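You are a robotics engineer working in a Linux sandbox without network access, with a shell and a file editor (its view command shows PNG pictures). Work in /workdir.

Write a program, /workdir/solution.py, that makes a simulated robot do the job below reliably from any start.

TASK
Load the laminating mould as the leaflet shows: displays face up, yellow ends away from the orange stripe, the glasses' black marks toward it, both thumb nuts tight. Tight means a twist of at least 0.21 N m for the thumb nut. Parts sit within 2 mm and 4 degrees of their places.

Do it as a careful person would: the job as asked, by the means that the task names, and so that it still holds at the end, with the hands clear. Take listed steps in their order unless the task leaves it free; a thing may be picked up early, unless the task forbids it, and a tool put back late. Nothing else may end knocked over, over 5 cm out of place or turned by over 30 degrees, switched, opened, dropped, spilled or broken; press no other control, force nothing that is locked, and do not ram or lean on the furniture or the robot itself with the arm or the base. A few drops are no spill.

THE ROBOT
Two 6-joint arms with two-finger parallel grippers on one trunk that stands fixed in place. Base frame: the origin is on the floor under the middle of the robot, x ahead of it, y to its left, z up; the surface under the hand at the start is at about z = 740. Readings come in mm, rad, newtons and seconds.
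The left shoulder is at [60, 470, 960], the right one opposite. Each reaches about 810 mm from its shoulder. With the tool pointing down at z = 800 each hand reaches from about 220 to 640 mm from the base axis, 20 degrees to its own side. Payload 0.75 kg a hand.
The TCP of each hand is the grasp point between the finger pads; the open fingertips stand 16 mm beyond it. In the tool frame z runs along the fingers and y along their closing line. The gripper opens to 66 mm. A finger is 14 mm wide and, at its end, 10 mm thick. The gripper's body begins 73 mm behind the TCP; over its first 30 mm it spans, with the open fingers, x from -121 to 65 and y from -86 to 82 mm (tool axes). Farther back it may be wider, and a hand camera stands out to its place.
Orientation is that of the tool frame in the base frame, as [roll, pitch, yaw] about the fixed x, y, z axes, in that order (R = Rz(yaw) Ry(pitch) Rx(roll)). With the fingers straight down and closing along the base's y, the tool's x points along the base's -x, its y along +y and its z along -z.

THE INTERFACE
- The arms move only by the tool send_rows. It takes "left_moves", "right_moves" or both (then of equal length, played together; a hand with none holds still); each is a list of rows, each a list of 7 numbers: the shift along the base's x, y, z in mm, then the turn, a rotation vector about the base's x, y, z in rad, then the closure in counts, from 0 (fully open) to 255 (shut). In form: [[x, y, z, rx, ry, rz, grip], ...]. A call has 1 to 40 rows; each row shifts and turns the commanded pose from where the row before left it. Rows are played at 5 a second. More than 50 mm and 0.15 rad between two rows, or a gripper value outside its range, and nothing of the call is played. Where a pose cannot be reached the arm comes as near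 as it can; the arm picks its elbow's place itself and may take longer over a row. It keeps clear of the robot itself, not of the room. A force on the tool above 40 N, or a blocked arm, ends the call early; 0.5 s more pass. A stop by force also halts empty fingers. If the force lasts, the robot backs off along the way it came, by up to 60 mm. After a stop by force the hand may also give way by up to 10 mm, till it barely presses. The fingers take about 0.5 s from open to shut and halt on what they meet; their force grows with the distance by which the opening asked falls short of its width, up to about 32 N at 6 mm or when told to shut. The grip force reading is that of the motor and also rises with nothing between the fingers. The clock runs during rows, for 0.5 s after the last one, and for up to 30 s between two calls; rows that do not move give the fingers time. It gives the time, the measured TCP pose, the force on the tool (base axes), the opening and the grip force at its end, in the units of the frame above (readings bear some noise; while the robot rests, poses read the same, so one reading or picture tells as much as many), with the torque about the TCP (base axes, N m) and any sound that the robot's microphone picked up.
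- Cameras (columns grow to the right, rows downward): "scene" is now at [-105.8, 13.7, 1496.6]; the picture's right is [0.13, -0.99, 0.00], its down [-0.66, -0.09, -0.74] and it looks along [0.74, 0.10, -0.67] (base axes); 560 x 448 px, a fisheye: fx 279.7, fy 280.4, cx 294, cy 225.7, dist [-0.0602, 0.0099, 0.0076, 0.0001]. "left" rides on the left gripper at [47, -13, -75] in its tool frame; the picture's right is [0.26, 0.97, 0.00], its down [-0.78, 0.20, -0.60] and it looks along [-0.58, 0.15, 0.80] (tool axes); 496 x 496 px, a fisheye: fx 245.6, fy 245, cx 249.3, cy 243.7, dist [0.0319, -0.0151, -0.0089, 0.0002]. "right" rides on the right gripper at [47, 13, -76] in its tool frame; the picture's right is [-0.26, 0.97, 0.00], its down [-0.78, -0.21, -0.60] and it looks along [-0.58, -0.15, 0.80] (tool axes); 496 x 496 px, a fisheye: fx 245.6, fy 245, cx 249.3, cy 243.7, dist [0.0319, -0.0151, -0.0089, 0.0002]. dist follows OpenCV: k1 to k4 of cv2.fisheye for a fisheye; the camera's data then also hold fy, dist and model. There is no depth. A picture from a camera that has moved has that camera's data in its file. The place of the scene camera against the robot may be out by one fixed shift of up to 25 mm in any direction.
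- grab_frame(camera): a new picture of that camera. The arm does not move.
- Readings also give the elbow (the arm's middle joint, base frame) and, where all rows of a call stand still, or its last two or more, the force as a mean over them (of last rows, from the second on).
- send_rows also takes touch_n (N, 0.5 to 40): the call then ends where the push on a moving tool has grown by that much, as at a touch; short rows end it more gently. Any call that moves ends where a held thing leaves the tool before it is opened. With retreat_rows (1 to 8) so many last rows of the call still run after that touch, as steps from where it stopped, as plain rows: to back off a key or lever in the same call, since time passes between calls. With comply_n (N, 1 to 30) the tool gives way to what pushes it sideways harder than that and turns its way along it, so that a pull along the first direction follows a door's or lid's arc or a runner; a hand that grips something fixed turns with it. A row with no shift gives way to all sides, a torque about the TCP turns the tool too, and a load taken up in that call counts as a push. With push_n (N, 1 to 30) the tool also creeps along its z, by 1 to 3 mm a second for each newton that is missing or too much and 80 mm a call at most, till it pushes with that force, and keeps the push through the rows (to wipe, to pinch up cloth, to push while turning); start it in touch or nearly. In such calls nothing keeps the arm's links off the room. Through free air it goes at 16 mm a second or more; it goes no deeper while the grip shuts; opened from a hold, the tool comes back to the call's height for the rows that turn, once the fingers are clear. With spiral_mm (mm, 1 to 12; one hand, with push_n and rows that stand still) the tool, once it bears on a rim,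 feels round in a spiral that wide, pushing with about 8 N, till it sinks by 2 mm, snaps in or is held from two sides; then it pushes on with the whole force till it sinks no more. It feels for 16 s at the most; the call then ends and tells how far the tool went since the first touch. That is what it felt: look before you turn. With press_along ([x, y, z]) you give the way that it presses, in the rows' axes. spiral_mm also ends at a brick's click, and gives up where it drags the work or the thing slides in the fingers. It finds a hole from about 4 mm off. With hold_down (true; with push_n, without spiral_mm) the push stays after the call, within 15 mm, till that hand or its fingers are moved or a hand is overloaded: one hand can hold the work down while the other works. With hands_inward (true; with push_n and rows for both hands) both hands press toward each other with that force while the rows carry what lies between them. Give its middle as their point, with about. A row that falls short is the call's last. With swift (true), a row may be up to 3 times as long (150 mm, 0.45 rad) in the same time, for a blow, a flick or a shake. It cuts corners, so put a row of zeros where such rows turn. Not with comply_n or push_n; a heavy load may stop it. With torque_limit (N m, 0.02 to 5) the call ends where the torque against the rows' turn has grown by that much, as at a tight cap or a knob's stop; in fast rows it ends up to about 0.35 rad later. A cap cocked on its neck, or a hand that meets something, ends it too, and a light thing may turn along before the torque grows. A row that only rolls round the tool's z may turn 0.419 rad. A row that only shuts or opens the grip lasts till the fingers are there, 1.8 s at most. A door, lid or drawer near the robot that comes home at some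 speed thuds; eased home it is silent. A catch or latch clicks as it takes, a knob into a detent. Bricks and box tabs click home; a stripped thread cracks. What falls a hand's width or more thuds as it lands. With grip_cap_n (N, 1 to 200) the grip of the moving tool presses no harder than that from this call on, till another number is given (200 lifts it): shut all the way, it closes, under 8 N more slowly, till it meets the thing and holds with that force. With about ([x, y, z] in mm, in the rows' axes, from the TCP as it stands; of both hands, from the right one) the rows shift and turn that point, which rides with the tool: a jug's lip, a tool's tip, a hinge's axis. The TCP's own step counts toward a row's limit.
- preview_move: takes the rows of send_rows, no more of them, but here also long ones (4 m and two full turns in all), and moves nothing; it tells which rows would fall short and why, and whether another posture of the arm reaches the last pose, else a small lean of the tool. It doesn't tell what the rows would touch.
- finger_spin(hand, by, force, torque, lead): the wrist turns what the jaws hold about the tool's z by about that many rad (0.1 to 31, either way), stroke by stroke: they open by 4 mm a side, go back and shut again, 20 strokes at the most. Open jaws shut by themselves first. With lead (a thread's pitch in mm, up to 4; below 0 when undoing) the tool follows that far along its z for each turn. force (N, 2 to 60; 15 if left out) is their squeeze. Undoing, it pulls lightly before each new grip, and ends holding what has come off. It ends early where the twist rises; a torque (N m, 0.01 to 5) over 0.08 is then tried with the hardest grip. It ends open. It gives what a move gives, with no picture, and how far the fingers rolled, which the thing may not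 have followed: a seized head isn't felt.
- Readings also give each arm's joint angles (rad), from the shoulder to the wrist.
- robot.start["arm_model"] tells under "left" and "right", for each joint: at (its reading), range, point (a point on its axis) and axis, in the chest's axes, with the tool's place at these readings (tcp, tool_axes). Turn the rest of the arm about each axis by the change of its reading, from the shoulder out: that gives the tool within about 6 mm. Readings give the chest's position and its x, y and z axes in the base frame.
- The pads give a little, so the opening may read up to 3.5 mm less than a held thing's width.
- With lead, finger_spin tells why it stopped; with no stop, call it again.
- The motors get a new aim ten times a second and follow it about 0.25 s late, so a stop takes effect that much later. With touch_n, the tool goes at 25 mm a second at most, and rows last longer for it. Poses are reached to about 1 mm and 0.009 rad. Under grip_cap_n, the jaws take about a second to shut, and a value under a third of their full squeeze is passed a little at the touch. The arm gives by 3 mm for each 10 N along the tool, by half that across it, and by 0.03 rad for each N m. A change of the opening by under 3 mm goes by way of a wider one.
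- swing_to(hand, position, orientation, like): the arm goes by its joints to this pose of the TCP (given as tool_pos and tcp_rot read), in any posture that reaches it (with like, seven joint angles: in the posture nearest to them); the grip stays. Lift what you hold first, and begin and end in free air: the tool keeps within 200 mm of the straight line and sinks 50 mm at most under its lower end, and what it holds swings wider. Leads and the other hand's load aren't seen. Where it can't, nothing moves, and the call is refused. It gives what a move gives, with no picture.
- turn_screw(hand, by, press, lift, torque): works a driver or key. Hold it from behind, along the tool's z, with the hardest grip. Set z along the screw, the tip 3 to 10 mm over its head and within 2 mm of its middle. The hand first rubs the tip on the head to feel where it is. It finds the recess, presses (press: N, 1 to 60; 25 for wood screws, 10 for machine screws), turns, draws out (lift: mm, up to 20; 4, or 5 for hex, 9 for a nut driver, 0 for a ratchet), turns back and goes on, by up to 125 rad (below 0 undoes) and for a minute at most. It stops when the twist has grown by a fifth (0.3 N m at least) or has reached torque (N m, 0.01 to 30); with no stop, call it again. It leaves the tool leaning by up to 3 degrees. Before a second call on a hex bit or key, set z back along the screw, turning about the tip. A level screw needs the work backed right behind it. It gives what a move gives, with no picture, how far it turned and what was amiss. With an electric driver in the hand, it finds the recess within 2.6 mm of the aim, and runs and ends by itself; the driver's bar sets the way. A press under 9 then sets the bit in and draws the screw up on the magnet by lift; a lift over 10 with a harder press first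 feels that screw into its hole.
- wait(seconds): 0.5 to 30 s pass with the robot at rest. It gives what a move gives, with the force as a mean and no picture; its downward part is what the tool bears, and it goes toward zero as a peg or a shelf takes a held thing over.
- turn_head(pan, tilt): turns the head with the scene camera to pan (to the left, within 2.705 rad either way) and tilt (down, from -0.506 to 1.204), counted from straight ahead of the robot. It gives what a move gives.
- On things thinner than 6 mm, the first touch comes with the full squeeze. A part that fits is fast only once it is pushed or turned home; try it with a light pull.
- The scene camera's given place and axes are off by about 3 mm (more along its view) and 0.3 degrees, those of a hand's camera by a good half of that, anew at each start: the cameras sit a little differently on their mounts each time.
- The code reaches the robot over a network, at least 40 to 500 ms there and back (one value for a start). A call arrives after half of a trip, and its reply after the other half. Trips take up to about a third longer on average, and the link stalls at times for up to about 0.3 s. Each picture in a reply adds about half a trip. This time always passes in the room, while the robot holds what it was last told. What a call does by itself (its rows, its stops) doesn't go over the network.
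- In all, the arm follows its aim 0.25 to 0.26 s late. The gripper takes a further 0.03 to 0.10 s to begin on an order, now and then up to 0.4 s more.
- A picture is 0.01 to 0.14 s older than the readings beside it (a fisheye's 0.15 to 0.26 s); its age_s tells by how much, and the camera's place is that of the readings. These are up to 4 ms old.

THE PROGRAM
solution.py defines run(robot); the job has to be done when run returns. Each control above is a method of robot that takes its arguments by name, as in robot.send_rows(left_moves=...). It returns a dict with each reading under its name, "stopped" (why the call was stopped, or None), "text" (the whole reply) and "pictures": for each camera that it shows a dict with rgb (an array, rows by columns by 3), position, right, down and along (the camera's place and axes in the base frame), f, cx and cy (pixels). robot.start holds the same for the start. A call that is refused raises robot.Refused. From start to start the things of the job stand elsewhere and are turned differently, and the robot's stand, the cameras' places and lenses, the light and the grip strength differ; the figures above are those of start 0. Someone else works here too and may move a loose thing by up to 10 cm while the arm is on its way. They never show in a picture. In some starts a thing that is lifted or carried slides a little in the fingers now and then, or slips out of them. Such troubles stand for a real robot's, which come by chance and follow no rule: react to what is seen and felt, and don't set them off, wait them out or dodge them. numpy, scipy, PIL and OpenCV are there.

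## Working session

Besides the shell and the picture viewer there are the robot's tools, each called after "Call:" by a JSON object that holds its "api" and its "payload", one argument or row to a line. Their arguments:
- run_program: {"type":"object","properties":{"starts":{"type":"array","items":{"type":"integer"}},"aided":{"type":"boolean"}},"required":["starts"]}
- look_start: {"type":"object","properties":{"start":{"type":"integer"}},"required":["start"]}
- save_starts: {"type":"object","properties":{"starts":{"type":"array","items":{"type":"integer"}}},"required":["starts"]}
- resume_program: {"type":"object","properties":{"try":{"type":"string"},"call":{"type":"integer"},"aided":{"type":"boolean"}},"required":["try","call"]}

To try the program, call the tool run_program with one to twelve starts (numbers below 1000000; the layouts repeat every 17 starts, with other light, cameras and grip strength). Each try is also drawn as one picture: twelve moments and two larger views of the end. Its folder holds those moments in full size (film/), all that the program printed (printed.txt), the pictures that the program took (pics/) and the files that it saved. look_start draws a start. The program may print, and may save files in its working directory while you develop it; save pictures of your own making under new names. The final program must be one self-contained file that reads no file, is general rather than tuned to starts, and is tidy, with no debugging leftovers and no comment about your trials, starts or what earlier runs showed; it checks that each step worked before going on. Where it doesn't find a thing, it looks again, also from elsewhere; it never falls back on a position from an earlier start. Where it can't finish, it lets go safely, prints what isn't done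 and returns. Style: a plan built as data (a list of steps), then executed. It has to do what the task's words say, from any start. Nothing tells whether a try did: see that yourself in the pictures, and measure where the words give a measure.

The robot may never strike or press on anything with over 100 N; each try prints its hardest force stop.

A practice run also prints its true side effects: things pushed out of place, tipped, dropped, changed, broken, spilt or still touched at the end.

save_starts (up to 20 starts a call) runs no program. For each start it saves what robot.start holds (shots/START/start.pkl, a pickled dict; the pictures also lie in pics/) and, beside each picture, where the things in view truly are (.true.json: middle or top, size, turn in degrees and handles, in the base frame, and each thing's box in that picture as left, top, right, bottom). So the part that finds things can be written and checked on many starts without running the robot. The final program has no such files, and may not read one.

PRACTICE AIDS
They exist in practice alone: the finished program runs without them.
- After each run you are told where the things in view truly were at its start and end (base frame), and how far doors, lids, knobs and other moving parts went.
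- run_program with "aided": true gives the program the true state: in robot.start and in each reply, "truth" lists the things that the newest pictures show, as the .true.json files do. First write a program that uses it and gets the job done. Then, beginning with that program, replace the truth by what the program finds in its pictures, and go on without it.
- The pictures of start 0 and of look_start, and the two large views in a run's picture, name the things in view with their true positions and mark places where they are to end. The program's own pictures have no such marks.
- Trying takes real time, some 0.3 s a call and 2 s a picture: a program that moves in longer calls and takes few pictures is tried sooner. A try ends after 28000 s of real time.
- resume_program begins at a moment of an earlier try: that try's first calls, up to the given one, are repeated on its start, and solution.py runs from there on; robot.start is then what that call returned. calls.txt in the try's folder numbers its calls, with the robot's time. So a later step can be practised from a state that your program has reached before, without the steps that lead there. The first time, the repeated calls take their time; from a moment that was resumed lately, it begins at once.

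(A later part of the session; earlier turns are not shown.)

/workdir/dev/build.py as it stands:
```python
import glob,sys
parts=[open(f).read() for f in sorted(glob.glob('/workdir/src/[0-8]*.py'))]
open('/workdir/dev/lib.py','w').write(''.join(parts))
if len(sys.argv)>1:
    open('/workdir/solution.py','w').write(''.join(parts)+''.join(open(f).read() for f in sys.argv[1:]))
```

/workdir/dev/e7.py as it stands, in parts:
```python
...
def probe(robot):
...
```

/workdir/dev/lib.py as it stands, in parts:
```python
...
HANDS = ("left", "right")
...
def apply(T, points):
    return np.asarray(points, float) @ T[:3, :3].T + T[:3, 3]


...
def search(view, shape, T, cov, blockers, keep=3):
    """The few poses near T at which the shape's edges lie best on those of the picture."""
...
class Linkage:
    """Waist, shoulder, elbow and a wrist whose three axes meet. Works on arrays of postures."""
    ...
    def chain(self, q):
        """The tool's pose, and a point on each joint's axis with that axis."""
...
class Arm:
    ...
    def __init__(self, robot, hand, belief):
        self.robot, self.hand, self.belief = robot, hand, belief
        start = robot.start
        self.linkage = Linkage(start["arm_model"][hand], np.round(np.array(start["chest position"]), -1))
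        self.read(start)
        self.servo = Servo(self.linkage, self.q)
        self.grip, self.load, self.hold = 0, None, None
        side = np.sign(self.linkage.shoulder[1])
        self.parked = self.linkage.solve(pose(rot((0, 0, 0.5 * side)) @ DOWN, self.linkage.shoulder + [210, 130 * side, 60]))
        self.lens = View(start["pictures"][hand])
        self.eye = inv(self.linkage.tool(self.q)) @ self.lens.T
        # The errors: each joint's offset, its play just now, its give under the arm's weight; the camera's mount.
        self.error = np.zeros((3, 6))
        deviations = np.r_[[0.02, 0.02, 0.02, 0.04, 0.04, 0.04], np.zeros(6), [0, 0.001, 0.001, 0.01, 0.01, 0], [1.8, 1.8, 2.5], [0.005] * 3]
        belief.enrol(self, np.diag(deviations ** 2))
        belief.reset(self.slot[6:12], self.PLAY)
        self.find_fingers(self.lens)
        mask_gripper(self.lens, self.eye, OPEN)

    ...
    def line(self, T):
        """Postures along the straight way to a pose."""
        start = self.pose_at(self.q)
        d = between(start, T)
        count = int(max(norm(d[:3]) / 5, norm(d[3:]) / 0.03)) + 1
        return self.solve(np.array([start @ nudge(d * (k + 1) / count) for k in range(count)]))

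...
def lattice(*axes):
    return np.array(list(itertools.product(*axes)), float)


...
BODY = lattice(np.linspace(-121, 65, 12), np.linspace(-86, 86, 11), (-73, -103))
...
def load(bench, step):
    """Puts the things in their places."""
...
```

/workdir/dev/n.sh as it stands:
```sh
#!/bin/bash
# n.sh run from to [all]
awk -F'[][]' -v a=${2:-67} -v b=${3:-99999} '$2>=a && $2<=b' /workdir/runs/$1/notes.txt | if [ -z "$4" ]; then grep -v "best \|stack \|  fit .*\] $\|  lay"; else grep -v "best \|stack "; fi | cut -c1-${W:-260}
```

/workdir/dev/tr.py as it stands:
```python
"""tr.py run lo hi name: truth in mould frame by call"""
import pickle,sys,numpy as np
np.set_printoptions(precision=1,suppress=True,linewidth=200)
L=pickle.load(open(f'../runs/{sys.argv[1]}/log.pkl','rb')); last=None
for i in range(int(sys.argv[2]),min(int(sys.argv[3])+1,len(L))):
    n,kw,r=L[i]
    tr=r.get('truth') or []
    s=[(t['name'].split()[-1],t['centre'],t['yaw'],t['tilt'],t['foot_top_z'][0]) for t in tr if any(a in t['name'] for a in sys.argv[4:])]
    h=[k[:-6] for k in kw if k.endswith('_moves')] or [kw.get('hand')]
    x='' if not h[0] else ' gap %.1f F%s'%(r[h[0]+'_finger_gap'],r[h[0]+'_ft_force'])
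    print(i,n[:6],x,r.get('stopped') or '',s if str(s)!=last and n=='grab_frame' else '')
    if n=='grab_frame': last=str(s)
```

```bash
cd /workdir && for r in 2 4; do echo == $r; W=150 dev/n.sh 019_start$r 70 500 | grep -v "BAD\| tq \|\] nut \[\|closed 2[678]\|rolled 5.[0-9]* [12]\?[0-9]\.\|settled\|down" | cut -c1-130; grep " tq " runs/019_start$r/notes.txt | awk '{printf "%s/%s/%s ", $3,$4,$5; if (NF>6) printf "<%s> ", $0} END {print ""}'; done
```

```text
== 2
[75] closed 19.40 33.40 [ 1.4   0.8   0.72 -0.18  0.17  0.15]
[77] in hand 19.40 [-0.13 -1.23  1.52  0.07  0.24 -0.  ] 0.00
[77] MOVE pla(317,334,33.9)LH 0.0/0.2 p0,1,15 =(357,23,24)
[81] off [ 0.75  0.29  5.05 -0.14 -0.18 -0.05] 0.89 4.53 5.57
[81] lowered 1 [-1.8, 0.2, 3.6]
[85] off [ 0.86  0.11  2.63 -0.15 -2.09  0.07] 0.96 -1.82 7.07
[85] TROUBLE the press plate is not seated
[85] MOVE pla(357,24,26.7)L 0.0/0.0 p0,0,17 =(357,23,24)
[87] MOVE pla(357,24,26.8)L* 0.0/0.0 p0,0,17 =(357,23,24)
[93] closed 19.60 32.60 [-1.31 -0.64 -0.89  0.08 -0.18  0.1 ]
[95] in hand 19.60 [ 0.27 -1.46 -0.86  0.4   0.   -0.02] 0.00
[95] MOVE pla(356,26,51.6)LH 0.0/0.0 p0,1,17 =(357,24,24)
[101] off [ 1.12  0.45  5.1  -0.06  0.38  0.02] 1.28 4.25 5.95
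[101] lowered 1 [0.7, -0.3, -3.1]
[105] off [ 0.92  0.23 -0.2  -0.24  0.13  0.04] 1.03 -0.72 0.33
[105] MOVE nut(475,-150,-0.2)R 0.0/0.1 p0,0,6 =(352,-79,49)
[108] MOVE nut(475,-150,-0.3)R* 0.0/0.1 p0,0,6 =(352,-79,49)
[116] in hand 28.00 [ 0.28  0.25 -2.53 -1.18 -0.42 -0.51] 0.00
[116] MOVE nut(475,-150,21.0)RH 0.0/0.1 l-0.02 p0,0,8 =(352,-79,49)
[122] off [ 0.16  0.88  1.51  0.5  -0.28 -0.24] 0.92 1.37 1.64
[122] lowered 0 [1.2, 0.2, 1.9]
[125] off [ 0.8   0.34 -2.07  0.36 -1.32  0.  ] 0.88 -2.41 -1.74
[125] MOVE nut(615,-147,0.1)R 0.4/5.3 l-0.45 p5,3,9 >(267,-140,0)
[127] MOVE nut(615,-148,0.1)R* 0.8/3.7 l-0.60 p2,5,9 >(271,192,0)
[137] in hand 28.90 [ 0.84  1.26 -2.11  0.74 -0.41 -0.42] 0.00
[137] MOVE nut(613,-147,20.7)RH 0.0/2.7 l-0.59 p2,3,11 >(277,177,0)
[143] off [ 2.47 -0.63  3.25  0.15 -0.49 -0.54] 2.65 3.13 3.38
[143] lowered 1.50 [-0.3, 0.3, 0.7]
[146] MOVE nut(279,177,-0.2)L 0.0/0.1 p0,0,6 =(361,127,48)
[149] MOVE nut(279,177,-0.3)L* 0.0/0.1 p0,0,6 =(361,128,48)
[156] in hand 28.20 [-0.8  -2.02  0.52 -0.77  0.63  0.  ] 0.00
[156] MOVE nut(280,173,24.3)LH 0.0/0.1 l0.02 p0,1,5 =(361,128,48)
[161] off [-0.19 -0.46  0.58 -2.13  1.09  0.54] 0.56 0.02 1.13
[161] lowered 0 [-1.0, 1.2, 5.9]
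[164] off [-0.31 -0.51 -0.33 -3.54  1.81  0.06] 0.61 -1.26 0.57
[213] rolled 5.96 35.77 [-0.09 -0.43 21.81] 28.70 [2.9, 3.0, 1.1] -0.12 None
[223] !! send_rows stopped in row 19 (right hand): the torque grew by the amount asked; the commanded pose is now the measured one
[223] rolled 2.33 38.09 [ 1.2  -0.18 21.8 ] 27.10 [-0.6, -1.2, 0.2] 0.07 stopped in row 19 (right hand): the torque grew by the am
[302] rolled 5.96 35.76 [-0.14 -1.36 23.69] 28.80 [0.8, 0.2, 0.2] -0.06 None
[310] !! send_rows stopped in row 15 (left hand): the torque grew by the amount asked; the commanded pose is now the measured one 
[310] rolled 2.15 37.91 [ 0.21  0.41 23.23] 26.80 [0.3, 0.1, 0.5] 0.12 stopped in row 15 (left hand): the torque grew by the amoun
[346] END cpu 73.22
0.04/0.029/-0.33 0.08/0.070/-0.31 0.12/0.104/-0.37 0.16/0.139/-0.38 0.20/0.181/-0.40 0.17/0.181/-0.13 0.14/0.159/0.32 0.11/0.131/0.37 0.08/0.104/0.36 0.05/0.071/0.34 0.02/0.045/0.32 -0.01/0.007/0.27 -0.04/-0.025/0.27 0.00/-0.018/-0.28 0.04/0.021/-0.32 0.08/0.061/-0.36 0.12/0.101/-0.37 0.16/0.138/-0.37 0.20/0.174/-0.39 0.24/0.207/-0.57 0.04/0.028/-0.30 0.08/0.070/-0.28 0.12/0.112/-0.28 0.16/0.147/-0.31 0.20/0.175/-0.50 0.24/0.218/-0.43 0.28/0.251/-0.45 0.32/0.304/-0.36 0.36/0.342/-0.36 0.40/0.386/-0.29 0.44/0.429/-0.24 0.48/0.471/-0.18 0.52/0.515/-0.11 0.56/0.555/-0.09 0.60/0.586/-0.04 0.64/0.632/-0.05 0.68/0.675/0.06 0.72/0.709/-0.20 0.76/0.733/-0.46 0.80/0.763/-0.72 0.84/0.805/-0.66 0.88/0.846/-0.59 0.92/0.885/-0.58 0.96/0.929/-0.56 1.00/0.972/-0.53 
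== 4
[73] closed 19.80 33.00 [-1.23 -1.18 -1.15 -0.14  0.45 -0.14]
[75] in hand 19.80 [ 0.2   1.24 -1.05 -0.57 -0.05 -0.09] 0.00
[75] MOVE pla(343,337,31.1)LH 0.0/0.2 l0.01 p0,-1,18 =(368,38,24)
[81] off [-0.84 -0.67  2.9   0.14  0.07 -0.19] 1.49 2.61 3.20
[81] lowered 1 [-0.2, -1.1, -2.6]
[85] off [-0.56 -0.44 -0.92  0.5   0.13 -0.13] 1.01 -1.73 -0.11
[85] MOVE nut(633,-259,-0.2)R 0.2/2.2 l-0.30 p6,0,8 >(563,-270,0)
[88] MOVE nut(633,-259,-0.3)R* 0.2/2.2 l-0.30 p6,0,8 >(566,-274,0)
[96] in hand 27.00 [-0.21  0.61 -4.    0.21 -0.34 -0.38] 0.00
[96] MOVE nut(632,-260,17.9)RH 0.0/2.1 l-0.29 p6,0,12 >(579,-284,0)
[101] off [-0.17 -1.37  0.5  -0.43  0.14 -0.19] 1.39 0.39 0.62
[101] lowered 1.50 [-0.5, 0.2, 1.1]
[104] MOVE nut(580,-285,-0.2)R 0.0/0.2 p0,0,6 =(375,-65,49)
[106] MOVE nut(581,-285,-0.3)R* 0.0/0.2 p0,0,6 =(375,-65,49)
[112] closed 29.30 12.40 [-2.17 -0.03 -2.9  -0.04 -0.46  0.32]
[114] in hand 29.30 [-0.75  1.57 -3.34  0.76  0.13 -0.61] 0.00
[114] MOVE nut(582,-285,24.0)RH 0.0/0.2 l-0.01 p0,-1,9 =(375,-65,49)
[120] !! send_rows stopped in row 3 (right hand): it sank and bears again, or is held from two sides; the commanded pose is now th
[120] spiral stopped in row 3 (right hand): it sank and bears again, or is held from two sides; the commanded pose is now the meas
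[121] complied [-1.1, -0.9, -1.6]
[122] off [-0.   -0.42 -1.56  0.98  0.82  0.34] 0.60 -1.87 -1.25
[122] lowered 0 [-1.1, -0.9, -1.6]
[125] off [ 0.01 -0.53 -1.81 -0.34 -0.24 -0.  ] 0.53 -1.91 -1.71
[125] MOVE nut(612,-148,-0.1)R 0.4/5.0 l-0.30 p5,3,8 >(306,-132,0)
[127] MOVE nut(613,-149,-0.0)R* 0.4/5.4 l-0.45 p3,5,9 >(301,-167,0)
[136] in hand 27.20 [ 1.05  1.49 -2.54  0.73 -0.32 -0.71] 0.00
[136] MOVE nut(612,-147,18.7)RH 0.0/4.5 l-0.44 p2,4,11 >(290,-117,0)
[140] off [ 1.   -0.58 -0.29 -0.17 -0.26 -0.36] 1.22 -0.37 -0.22
[140] lowered 1.50 [-1.0, -0.5, 0.7]
[143] MOVE nut(291,-119,0.0)L 0.4/2.6 l0.30 p-3,-5,8 >(281,213,0)
[146] MOVE nut(291,-121,-0.2)L* 0.4/2.6 l0.45 p3,-5,9 >(290,190,0)
[148] !! send_rows None ["left hand out of reach, approached as far as the arm can: row 2 (row 2: the arm would meet the robot's b
[149] !! send_rows None ["left hand out of reach, approached as far as the arm can: row 2 (row 2: the arm would meet the robot's b
[152] !! send_rows None ["left hand out of reach, approached as far as the arm can: row 2 (row 2: the arm would meet the robot's b
[153] !! send_rows None ["left hand out of reach, approached as far as the arm can: row 2 (row 2: the arm would meet the robot's b
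[154] !! send_rows None ["left hand out of reach, approached as far as the arm can: row 3 (row 3: the arm would meet the robot's b
[155] closed 0.10 25.60 [ 24.63   7.04 -35.27  -1.45   2.46  -0.6 ]
[158] TROUBLE the fingers missed the thumb nut
[158] MOVE nut(292,-122,-0.3)L 1.1/3.3 l-0.30 p-3,-5,8 >(284,183,0)
[160] MOVE nut(292,-124,-3.0)L* 1.0/3.2 l-0.30 p3,-5,8 >(335,202,0)
[169] in hand 28.00 [ 1.74 -1.06 -1.13  0.14 -0.87  0.2 ] 0.00
[169] MOVE nut(294,-125,15.4)LH 0.0/2.2 l-0.29 r-0.01 p1,-4,9 >(401,191,0)
[175] off [-1.2   1.29  2.31  0.79  0.63  0.14] 1.78 2.07 2.55
[175] lowered 1.50 [-2.5, 2.2, 0.5]
[178] MOVE nut(402,189,0.0)L 0.0/0.0 p0,0,6 =(361,141,49)
[180] MOVE nut(402,189,-0.1)L* 0.0/0.0 p0,0,6 =(361,141,49)
[188] in hand 28.70 [-1.74  2.45 -0.86  2.64  1.05 -0.33] 0.00
[188] MOVE nut(403,185,23.6)LH 0.0/0.0 l0.05 p1,-2,6 =(361,141,49)
[194] off [-1.01  1.    0.16  1.94  1.17  0.35] 1.46 -0.38 0.69
[194] lowered 0 [-0.8, -1.7, 5.1]
[197] off [-0.79  1.29 -0.06  4.    1.98 -0.07] 1.53 -1.10 0.95
[211] closed 29.10 [ 0.45 -0.36 22.33] [-0.1, 0.3, 1.0] -0.00
[227] closed 29.20 [ 0.55 -0.59 24.89] [0.8, 1.7, -1.1] -0.01
[246] rolled 5.97 35.78 [ 0.57  1.89 22.5 ] 28.80 [-0.6, 0.0, 0.3] -0.08 None
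[254] !! send_rows stopped in row 13 (right hand): the torque grew by the amount asked; the commanded pose is now the measured one
[254] rolled 2.08 37.86 [ 1.44 -0.18 22.01] 27.00 [1.4, 0.7, 0.0] 0.26 stopped in row 13 (right hand): the torque grew by the amou
[326] closed 29.20 [-1.28  0.5  23.02] [-2.6, 2.8, -0.7] 0.00
[328] rolled 5.98 35.77 [-1.75  0.05 22.6 ] 29.20 [-0.8, 2.3, -0.6] -0.07 None
[337] !! send_rows stopped in row 36 (left hand): the torque grew by the amount asked; the commanded pose is now the measured one 
[337] rolled 2.99 38.77 [-0.69 -0.34 21.9 ] 26.90 [1.1, -0.9, 0.5] 0.09 stopped in row 36 (left hand): the torque grew by the amou
[374] END cpu 97.30
0.04/0.018/-0.33 0.08/0.069/-0.30 0.12/0.102/-0.35 0.16/0.144/-0.39 0.20/0.185/-0.36 0.24/0.220/-0.40 0.21/0.217/0.17 0.18/0.189/0.15 0.15/0.161/0.12 0.12/0.137/0.15 0.09/0.093/0.03 0.06/0.067/0.03 0.03/0.039/0.04 0.00/0.007/0.01 0.04/0.016/-0.57 0.04/0.019/-0.38 0.08/0.057/-0.34 0.12/0.104/-0.37 0.16/0.139/-0.38 0.20/0.176/-0.50 0.24/0.218/-0.48 0.28/0.262/-0.44 0.32/0.307/-0.39 0.36/0.342/-0.34 0.40/0.382/-0.33 0.44/0.429/-0.32 0.48/0.467/-0.25 0.52/0.511/-0.18 0.56/0.550/-0.18 0.60/0.595/-0.08 0.64/0.630/-0.09 0.68/0.675/-0.06 0.72/0.721/0.07 0.76/0.748/-0.10 0.80/0.780/-0.31 0.84/0.810/-0.60 0.88/0.850/-0.68 0.92/0.892/-0.67 0.96/0.933/-0.63 1.00/0.981/-0.49 
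```

```bash
cd /workdir/dev && python - <<'E'
import pickle
for run,lo in (('2',205),('4',240)):
    L=pickle.load(open(f'../runs/019_start{run}/log.pkl','rb')); last=None
    for i in range(lo,len(L)):
        n,kw,r=L[i]
        if n=='grab_frame':
            m=[t['yaw'] for t in r['truth'] if 'mould' in t['name']]
            s=[(t['yaw']-m[0],t['foot_top_z'][0]) for t in r['truth'] if 'nut' in t['name']]
            print(i,kw['camera'][0],s,end='; ')
    print()
L=pickle.load(open(f'../runs/019_start2/log.pkl','rb'))
for i in range(221,224): print(L[i][2]['right_joint angles'][6],L[i][2]['right_moment'],len(L[i][1]['right_moves']))
E
grep -n " tq " ../runs/019_start2/notes.txt | awk '{printf "%s:%s ", $1,$6}' | sed 's/[0-9]*:\[/[/g'; echo; python - <<'E'
import pickle,numpy as np,re,collections
P=pickle.load(open('/workdir/runs/019_start0/probe.pkl','rb'))
print(collections.Counter(re.sub(r'[-\d.]+','#',t)[:200] for h,T,q,t in P).most_common(8))
E
```

```text
209 r [(179.0, 783.0), (62.0, 790.0)]; 217 r [(197.0, 782.0), (62.0, 790.0)]; 224 r [(72.0, 781.0), (62.0, 790.0)]; 227 r [(72.0, 781.0), (62.0, 790.0)]; 236 r [(62.0, 781.0), (62.0, 790.0)]; 245 r [(72.0, 781.0), (62.0, 790.0)]; 256 l [(59.0, 781.0), (62.0, 790.0)]; 264 l [(59.0, 781.0), (78.0, 789.0)]; 272 l [(59.0, 781.0), (97.0, 787.0)]; 280 l [(59.0, 781.0), (122.0, 786.0)]; 288 l [(58.0, 781.0), (140.0, 785.0)]; 298 l [(59.0, 781.0), (166.0, 784.0)]; 306 l [(59.0, 781.0), (184.0, 783.0)]; 311 l [(59.0, 781.0), (70.0, 782.0)]; 314 l [(59.0, 781.0), (70.0, 782.0)]; 343 l [(59.0, 781.0), (61.0, 782.0)]; 
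242 r [(81.0, 783.0), (-25.0, 790.0)]; 250 r [(97.0, 782.0), (-25.0, 790.0)]; 255 r [(-12.0, 781.0), (-25.0, 790.0)]; 258 r [(-12.0, 781.0), (-25.0, 790.0)]; 268 r [(-23.0, 781.0), (-25.0, 790.0)]; 277 r [(-23.0, 781.0), (-25.0, 790.0)]; 282 l [(-23.0, 781.0), (-25.0, 790.0)]; 290 l [(-23.0, 781.0), (-8.0, 789.0)]; 298 l [(-23.0, 781.0), (14.0, 788.0)]; 306 l [(-23.0, 781.0), (23.0, 786.0)]; 314 l [(-23.0, 781.0), (41.0, 785.0)]; 322 l [(-23.0, 781.0), (67.0, 784.0)]; 332 l [(-23.0, 781.0), (85.0, 783.0)]; 338 l [(-23.0, 781.0), (-78.0, 782.0)]; 341 l [(-23.0, 781.0), (-78.0, 782.0)]; 371 l [(-23.0, 781.0), (-86.0, 782.0)]; 
-2.986 [-0.02, 0.12, 0.03] 6
-1.395 [0.18, -0.07, 0.08] 40
-0.658 [0.1, 0.0, -0.07] 40
[231]:27.20 [232]:27.20 [233]:27.20 [234]:27.20 [235]:27.20 [237]:27.20 [238]:27.10 [239]:27.10 [240]:27.10 [241]:27.10 [242]:27.10 [243]:27.10 [244]:27.10 [246]:27.10 [247]:27.10 [248]:27.10 [249]:27.10 [250]:27.10 [251]:27.10 [252]:27.10 [318]:28.50 [319]:28.50 [320]:28.50 [321]:28.50 [322]:28.70 [323]:28.80 [324]:29.00 [325]:29.00 [326]:29.00 [327]:29.00 [328]:28.60 [329]:28.70 [330]:28.40 [331]:28.50 [332]:27.90 [333]:27.70 [334]:27.30 [335]:27.00 [336]:27.00 [337]:26.90 [338]:27.40 [339]:27.70 [340]:27.80 [341]:28.30 [342]:28.40 
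[('every row is in reach', 649), ("right hand would fall short: row # (row #: the arm would meet the robot's body; short by # mm and # rad; no clear posture reaches the last pose from here; it does with the tool turned by [#, #, #] rad", 16), ('right hand would fall short: row #, # (row #: the arm would meet the other arm; short by # mm and # rad; another posture of the arm reaches the last pose)', 12), ("left hand would fall short: row # (row #: the arm would meet the robot's body; short by # mm and # rad; no clear posture reaches the last pose from here; it does with the tool turned by [#, #, #] rad ", 11), ("left hand would fall short: row # (row #: the arm would meet the robot's body; short by # mm and # rad; no clear posture reaches the last pose from here)", 2), ('right hand would fall short: row #, # (row #: the arm would meet the other arm; short by # mm and # rad; no clear posture reaches the last pose from here; it does with the tool turned by [#, #, #] rad', 2), ("right hand would fall short: row # (row #: the arm would meet the robot's body; short by # mm and # rad; no clear posture reaches the last pose from here)", 2), ('right hand would fall short: row #, #, # (row #: the arm would meet the other arm; short by # mm and # rad; another posture of the arm reaches the last pose)', 2)]
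```

```bash
cd /workdir/dev && python build.py && cat > t35.py <<'E'
import pickle,numpy as np,re
from lib import *
P=pickle.load(open('/workdir/runs/019_start0/probe.pkl','rb'))
S=pickle.load(open('/workdir/shots/0/start.pkl','rb'))
LK={h:Linkage(S['arm_model'][h],np.round(np.array(S['chest position']),-1)) for h in HANDS}
rows=[]
for h,T,q,t in P:
    if 'other arm' in t: continue
    bad='body' in t
    _,pts,_=LK[h].chain(q); w=pts[3]*[1,1 if h=='left' else -1,1]; e=pts[2]*[1,1 if h=='left' else -1,1]
    B=apply(T,BODY); m=re.search(r'short by ([\d.]+)',t)
    rows.append((bad,*w,*e,B[:,0].min(),T[0,3],float(m.group(1)) if m else 0))
R=np.array(rows); np.set_printoptions(precision=0,suppress=True,linewidth=200)
print(R[R[:,0]>0][np.argsort(R[R[:,0]>0][:,2])][:,[1,2,3,7,8,9]].T)
import cv2
im=np.full((700,1600,3),255,np.uint8)
for r in R:
    cv2.circle(im,(int(r[2]+250),int(700-r[1]*1.4)),4,(0,0,255) if r[0] else (0,160,0),-1)
    cv2.circle(im,(int(r[2]+1050),int(700-r[7]*1.4)),4,(0,0,255) if r[0] else (0,160,0),-1)
for x in range(0,500,50): cv2.line(im,(0,int(700-x*1.4)),(1600,int(700-x*1.4)),(200,200,200)); cv2.putText(im,str(x),(0,int(700-x*1.4)),0,0.5,0)
for y in range(-200,600,100):
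  for o in (250,1050): cv2.line(im,(y+o,0),(y+o,700),(200,200,200)); cv2.putText(im,str(y),(y+o,20),0,0.5,0)
cv2.imwrite('../pics/a.png',im)
E
python t35.py
```

```text
Traceback (most recent call last):
  File "/workdir/dev/t35.py", line 5, in <module>
    LK={h:Linkage(S['arm_model'][h],np.round(np.array(S['chest position']),-1)) for h in HANDS}
                  ~^^^^^^^^^^^^^
KeyError: 'arm_model'
```

View /workdir/pics/a.png

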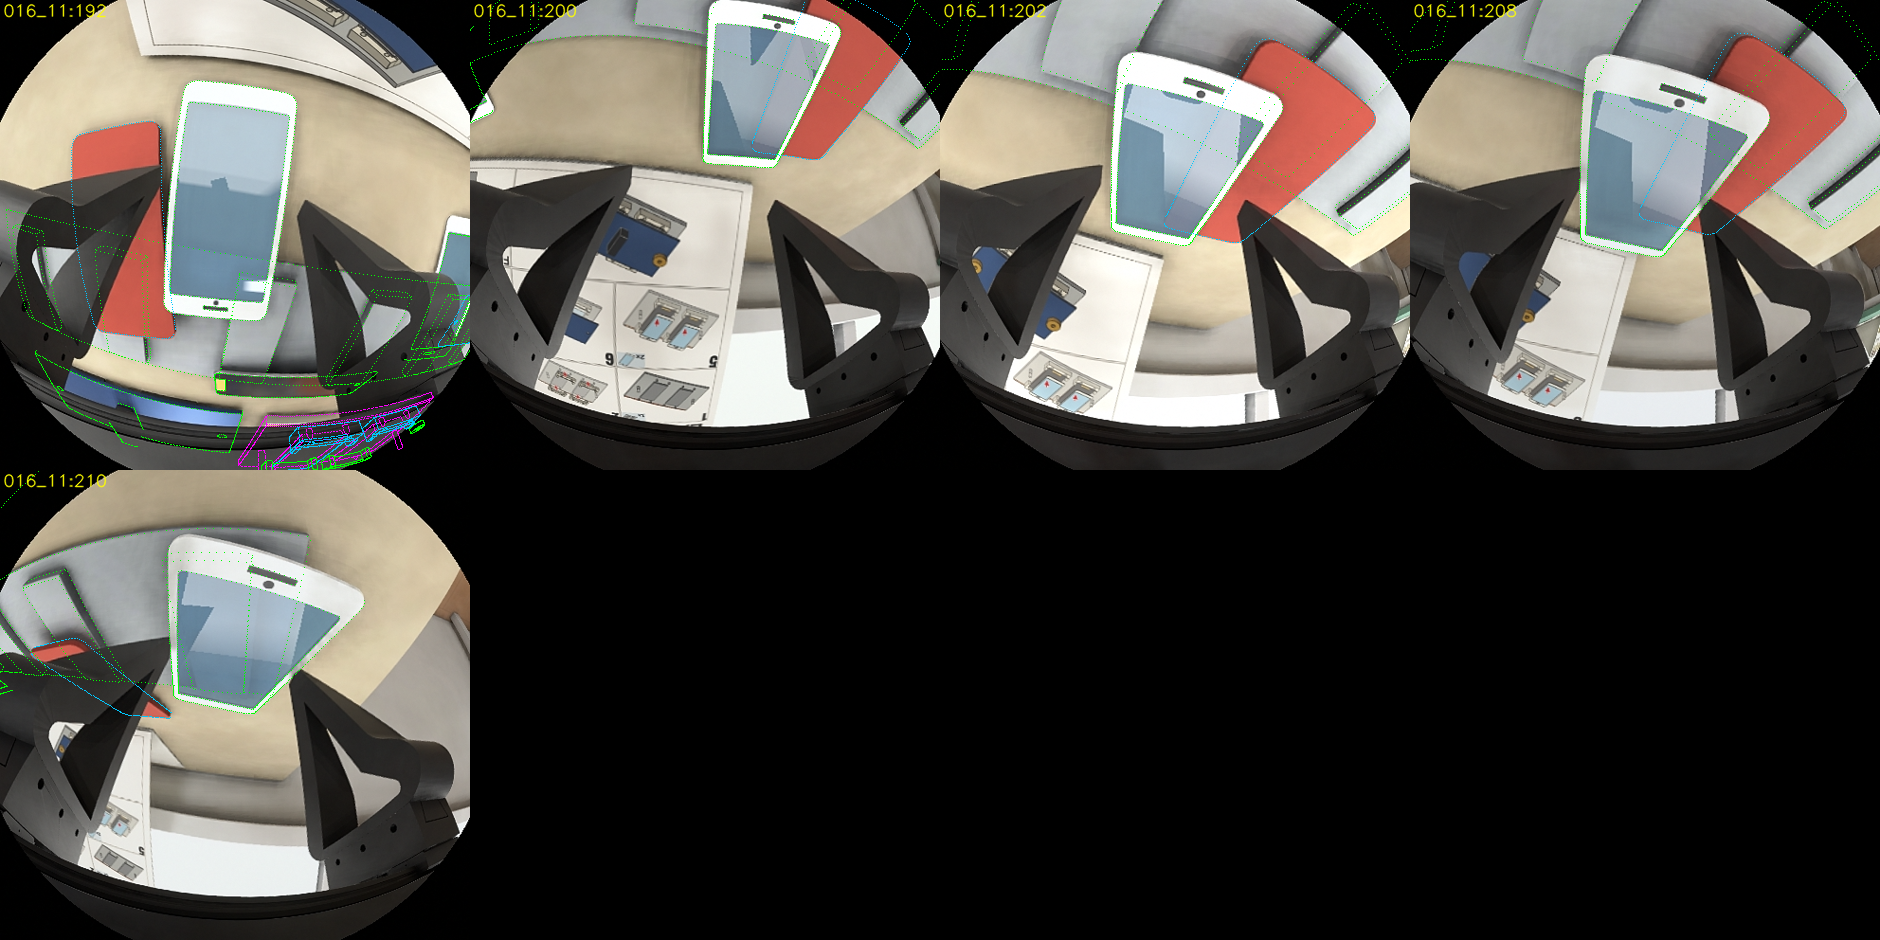

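```bash
cd /workdir/dev && sed -i "s#^S=pickle.*#S=pickle.load(open('/workdir/runs/019_start14/log.pkl','rb'))[0][2]#" t35.py && python t35.py && python -c "
import cv2; im=cv2.imread('../pics/a.png'); cv2.imwrite('../pics/a.png',cv2.resize(im,None,fx=0.7,fy=0.7,interpolation=cv2.INTER_AREA))"
```

```text
[[ 205.  126.  158.  243.  257.  235.  152.  249.  229.  222.  223.  114.  190.  178.  167.  238.  237.   99.  187.  225.   76.  120.  154.  216.  219.  227.  242.  232.  245.  237.  258.  252.]
 [ -49.  -43.  -40.  -27.  -15.   -3.    6.   15.   23.   44.   56.   83.  118.  126.  139.  149.  164.  179.  193.  196.  241.  259.  272.  278.  340.  368.  443.  485.  517.  573.  584.  621.]
 [ 957.  945.  945.  958.  988.  924.  914.  974.  978.  968.  972.  901.  956.  968.  954.  958.  998.  922.  969.  971.  952.  939.  956. 1004.  986.  986.  978.  966.  948.  929.  929.  914.]
 [ 122.   96.  102.  142.  113.  153.  132.  133.  124.  118.  112.  105.  120.   60.   60.  139.  132.   97.   69.  126.   82.   96.   95.  113.  118.  107.  151.  136.  159.  129.  130.  161.]
 [ 249.  243.  239.  309.  234.  260.  275.  234.  221.  223.  218.  248.  250.  230.  234.  312.  228.  234.  221.  233.  221.  225.  233.  226.  230.  226.  242.  232.  245.  221.  227.  248.]
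 [  13.   10.   28.    5.    3.    9.   18.    7.   21.   26.   19.   54.    4.   23.   43.   11.    3.   60.   53.   17.    6.   65.   25.    3.   12.   21.   19.   29.    3.   23.    9.    3.]]
```

View /workdir/pics/a.png

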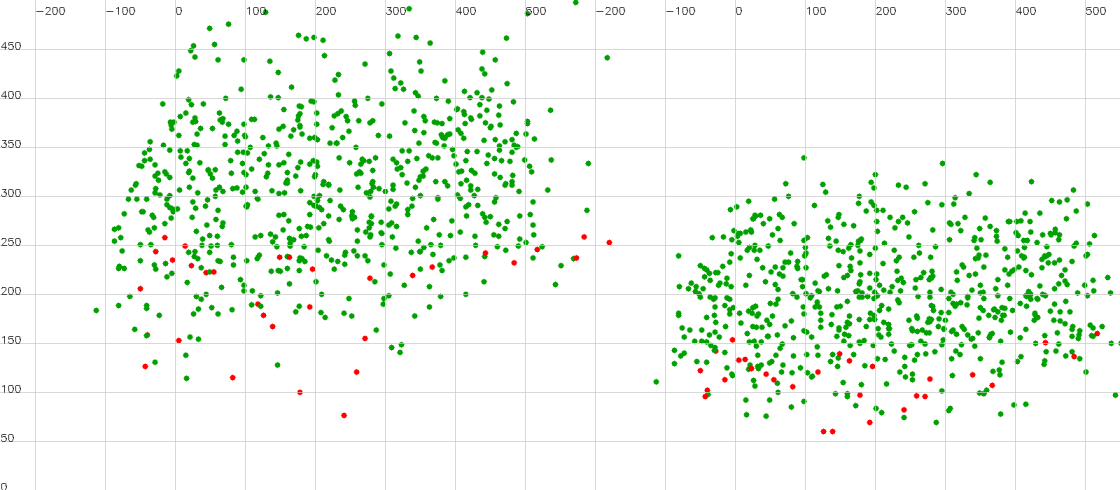

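```bash
cd /workdir/dev && cat >> t35.py <<'E'
Ts=np.array([T for h,T,q,t in P if 'other arm' not in t]); bad=R[:,0]>0
res=[]
for p in lattice(range(-160,161,10),range(-100,101,20),range(-260,1,10)):
    x=Ts[:,0,:3]@p+Ts[:,0,3]; thr=x[bad].max(); res.append(((x[~bad]<=thr).sum(),*p,thr))
res=np.array(sorted(res)); print(res[:8])
E
python t35.py | tail -8; W=200 ./n.sh 019_start14 63 200 | grep -v "BAD\|settled" | head -40
```

```text
[[ 107.  -30.    0.  -80.  257.]
 [ 108.  -30.    0.  -90.  256.]
 [ 112.  -30.    0. -100.  257.]
 [ 115.  -20.    0. -120.  253.]
 [ 118.  -20.    0. -110.  255.]
 [ 118.  -10.    0. -150.  251.]
 [ 119.  -10.    0. -160.  251.]
 [ 120.  -40.    0.  -70.  259.]]
[63] MOVE pla(353,199,-0.1)L 0.3/1.2 l0.45 p0,6,20 =(367,-76,23)
[65] MOVE pla(353,199,-0.2)L* 0.3/1.2 l0.45 p0,6,20 =(367,-76,23)
[69] down [ 0.59  1.03  0.04 -0.34  0.3  -0.28] [-1.3, 1.9, 0.2]
[70] closed 19.70 30.40 [ 0.53  0.46  0.32 -0.14  0.27 -0.17]
[72] in hand 19.70 [-0.22 -0.71 -0.09 -0.27  0.22 -0.01] 0.00
[72] MOVE pla(352,201,29.6)LH 0.0/0.9 l0.45 p0,6,20 =(367,-76,23)
[78] off [-1.29 -0.85  5.8   0.22 -0.16  0.08] 1.74 5.24 6.36
[78] lowered 1 [1.2, -1.5, -2.5]
[82] off [-0.75 -0.75  5.03  0.54 -0.05 -0.01] 1.13 4.34 5.73
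[82] TROUBLE the press plate is not seated
[82] MOVE pla(366,-76,29.0)R 0.0/0.0 p0,0,17 =(367,-76,23)
[85] MOVE pla(366,-75,29.4)R* 0.0/0.0 p0,0,17 =(367,-76,23)
[90] down [-0.77 -0.1   1.07 -0.06 -0.21 -0.08] [-0.2, 0.5, 0.0]
[91] closed 19.50 30.20 [-0.75 -0.15  1.33 -0.01 -0.18 -0.08]
[93] in hand 19.50 [ 0.05  0.28  1.19 -0.07  0.11 -0.02] 0.00
[93] MOVE pla(363,-80,52.6)RH 0.0/0.0 p0,0,15 =(367,-76,23)
[99] off [-0.14 -1.14  2.73 -0.35 -0.21 -0.01] 1.16 1.94 3.53
[99] lowered 1 [0.9, 0.8, -3.2]
[103] off [-0.52 -1.13 -0.95  0.1   0.08 -0.06] 1.38 -1.22 -0.67
[103] MOVE nut(363,-289,-0.3)R 0.0/0.1 p0,0,6 =(366,-180,49)
[105] MOVE nut(363,-289,-0.4)R* 0.0/0.1 p0,0,6 =(366,-180,49)
[111] down [-0.36 -0.07 -0.36 -0.18 -0.07  0.22] [-1.9, -1.6, -1.2]
[112] closed 28.10 14.70 [ 0.16  0.18 -0.37 -0.25  0.08 -0.17]
[114] in hand 28.10 [ 0.65 -0.97 -1.32 -1.91 -0.36 -0.65] 0.00
[114] MOVE nut(365,-289,24.7)RH 0.0/0.1 l-0.03 p0,0,7 =(366,-180,49)
[115] !! send_rows stopped in row 14 (right hand): the held thing left the tool; the commanded pose is now the measured one []
[115] TROUBLE the thumb nut is not where it should be
[125] MOVE nut(325,-215,-0.3)R 0.0/0.0 p0,0,6 =(366,-180,49)
[127] MOVE nut(325,-215,-0.7)R* 0.0/0.0 p0,0,6 =(366,-180,49)
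[129] MOVE nut(326,-215,-6.1)R 2.2/4.2 l0.15 p0,-6,7 >(330,-230,0)
[131] MOVE None
[134] TROUBLE no hand gets at the thumb nut
[134] MOVE None
[137] TROUBLE no hand gets at the thumb nut
[137] MOVE None
[140] TROUBLE no hand gets at the thumb nut
[140] MOVE None
[143] TROUBLE no hand gets at the thumb nut
[143] MOVE None
[146] TROUBLE no hand gets at the thumb nut
```

```bash
cd /workdir/dev && python tr.py 019_start14 112 130 nut | cut -c1-220; python v2.py 019_14:114,127,129,131 z=60,30,380
```

```text
112 send_r  gap 28.1 F[-0.7, -0.5, -0.6]  
113 send_r  gap 28.1 F[1.8, 0.1, -1.0]  
114 grab_f   [('nut', [717.0, -263.0, 748.0], -143.0, 0, 740.0), ('nut', [368.0, -287.0, 774.0], -49.0, 0, 766.0)]
115 send_r  gap 0.2 F[2.3, 1.3, -0.8] stopped in row 14 (right hand): the held thing left the tool; the commanded pose is now the measured one 
116 send_r  gap 66.0 F[1.6, 1.2, -1.2]  
117 send_r  gap 66.0 F[0.0, 0.1, 0.7]  
118 send_r  gap 66.0 F[-1.3, -0.8, -0.8]  
119 grab_f   [('nut', [717.0, -263.0, 748.0], -143.0, 0, 740.0), ('nut', [328.0, -213.0, 748.0], -165.0, 180, 740.0)]
120 send_r  gap 66.0 F[-0.6, -0.9, 0.2]  
121 grab_f   
122 send_r  gap 66.0 F[1.4, 0.7, 0.0]  
123 grab_f   
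124 send_r  gap 66.0 F[-2.1, -3.2, -2.1]  
125 grab_f   
126 send_r  gap 66.0 F[-0.9, -0.7, -0.4]  
127 grab_f   
128 send_r  gap 66.0 F[0.0, -0.6, -1.0]  
129 grab_f   
130 send_r  gap 66.0 F[1.5, 1.0, -0.4]  
```

View /workdir/pics/a.png

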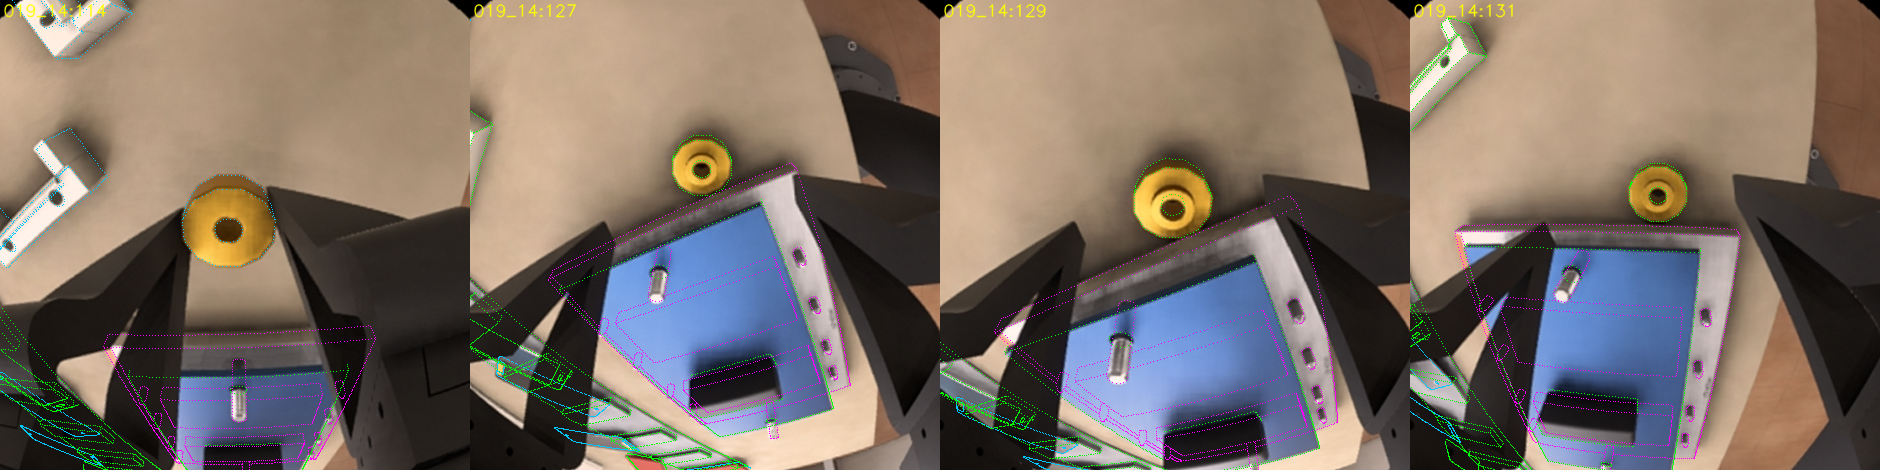

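```bash
cd /workdir/dev && python - <<'E'
import pickle,numpy as np
np.set_printoptions(precision=1,suppress=True,linewidth=200)
L=pickle.load(open('../runs/019_start14/log.pkl','rb'))
r=np.array(L[115][1]['right_moves']); print(np.c_[np.cumsum(r[:,:3],0)+L[113][2]['right_tool_pos'],np.cumsum(r[:,3:6],0)].T)
print(L[115][2]['text'][:1500])
E
```

```text
[[ 372.3  370.2  371.8  372.9  373.5  373.6  375.8  372.1  370.7  368.8  368.2  367.9  368.   368.   368.5]
 [-277.4 -272.2 -260.6 -248.9 -237.2 -225.4 -211.6 -201.9 -190.2 -178.5 -171.9 -170.6 -170.6 -170.6 -173.4]
 [ 797.2  792.2  800.4  800.6  800.8  802.8  823.3  828.2  834.5  831.5  828.3  824.8  823.2  823.2  826.8]
 [   0.    -0.    -0.    -0.    -0.    -0.     0.    -0.    -0.     0.     0.     0.     0.     0.     0. ]
 [  -0.     0.     0.     0.     0.     0.    -0.     0.     0.     0.     0.     0.     0.     0.     0. ]
 [   0.     0.1    0.2    0.3    0.3    0.4    0.5    0.6    0.7    0.8    0.8    0.9    0.9    0.9    0.9]]
time: 303.1
left_tool_pos: [269.1, 599.1, 1026.7]
left_tcp_rot: [3.137, -0.002, -2.632]
left_ft_force: [-0.6, -1.1, -1.1]
left_moment: [0.03, 0.03, 0.01]
left_finger_gap: 65.6
left_grip_force: 0.1
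left_joint angles: [-0.55, -0.361, 0.0, 2.049, -0.005, 1.457, -0.04]
left_elbow: [17.9, 444.6, 1262.6]
right_tool_pos: [366.8, -174.7, 824.1]
right_tcp_rot: [-3.132, 0.023, -0.505]
right_ft_force: [2.3, 1.3, -0.8]
right_moment: [0.0, -0.06, 0.02]
right_finger_gap: 0.2
right_grip_force: 23.6
right_joint angles: [0.754, 0.456, 0.0, 1.758, 0.031, 0.927, -1.902]
right_elbow: [193.3, -345.6, 1202.1]
right joints allow a turn about the tool's z of: [4.887, -1.047]
chest position: [-0.3, 0.2, 960.7]
chest axes: [[1.0, 0.0, 0.0], [0.0, 1.0, 0.0], [0.0, 0.0, 1.0]]
head pan, tilt: [0.0, 0.801]
stopped in row 14 (right hand): the held thing left the tool; the commanded pose is now the measured one
```

```bash
cd /workdir && wc -l src/*
```

```text
    92 src/10_math.py
   116 src/20_solids.py
   112 src/25_parts.py
   104 src/30_view.py
    43 src/32_fingers.py
   144 src/35_fit.py
    57 src/37_find.py
    88 src/40_linkage.py
   117 src/45_belief.py
   220 src/50_arm.py
    98 src/55_ground.py
   167 src/60_bench.py
   138 src/62_guess.py
    73 src/65_stock.py
   103 src/70_holds.py
   116 src/72_routes.py
    89 src/74_shoves.py
   285 src/80_handling.py
   148 src/85_job.py
  2310 total
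```

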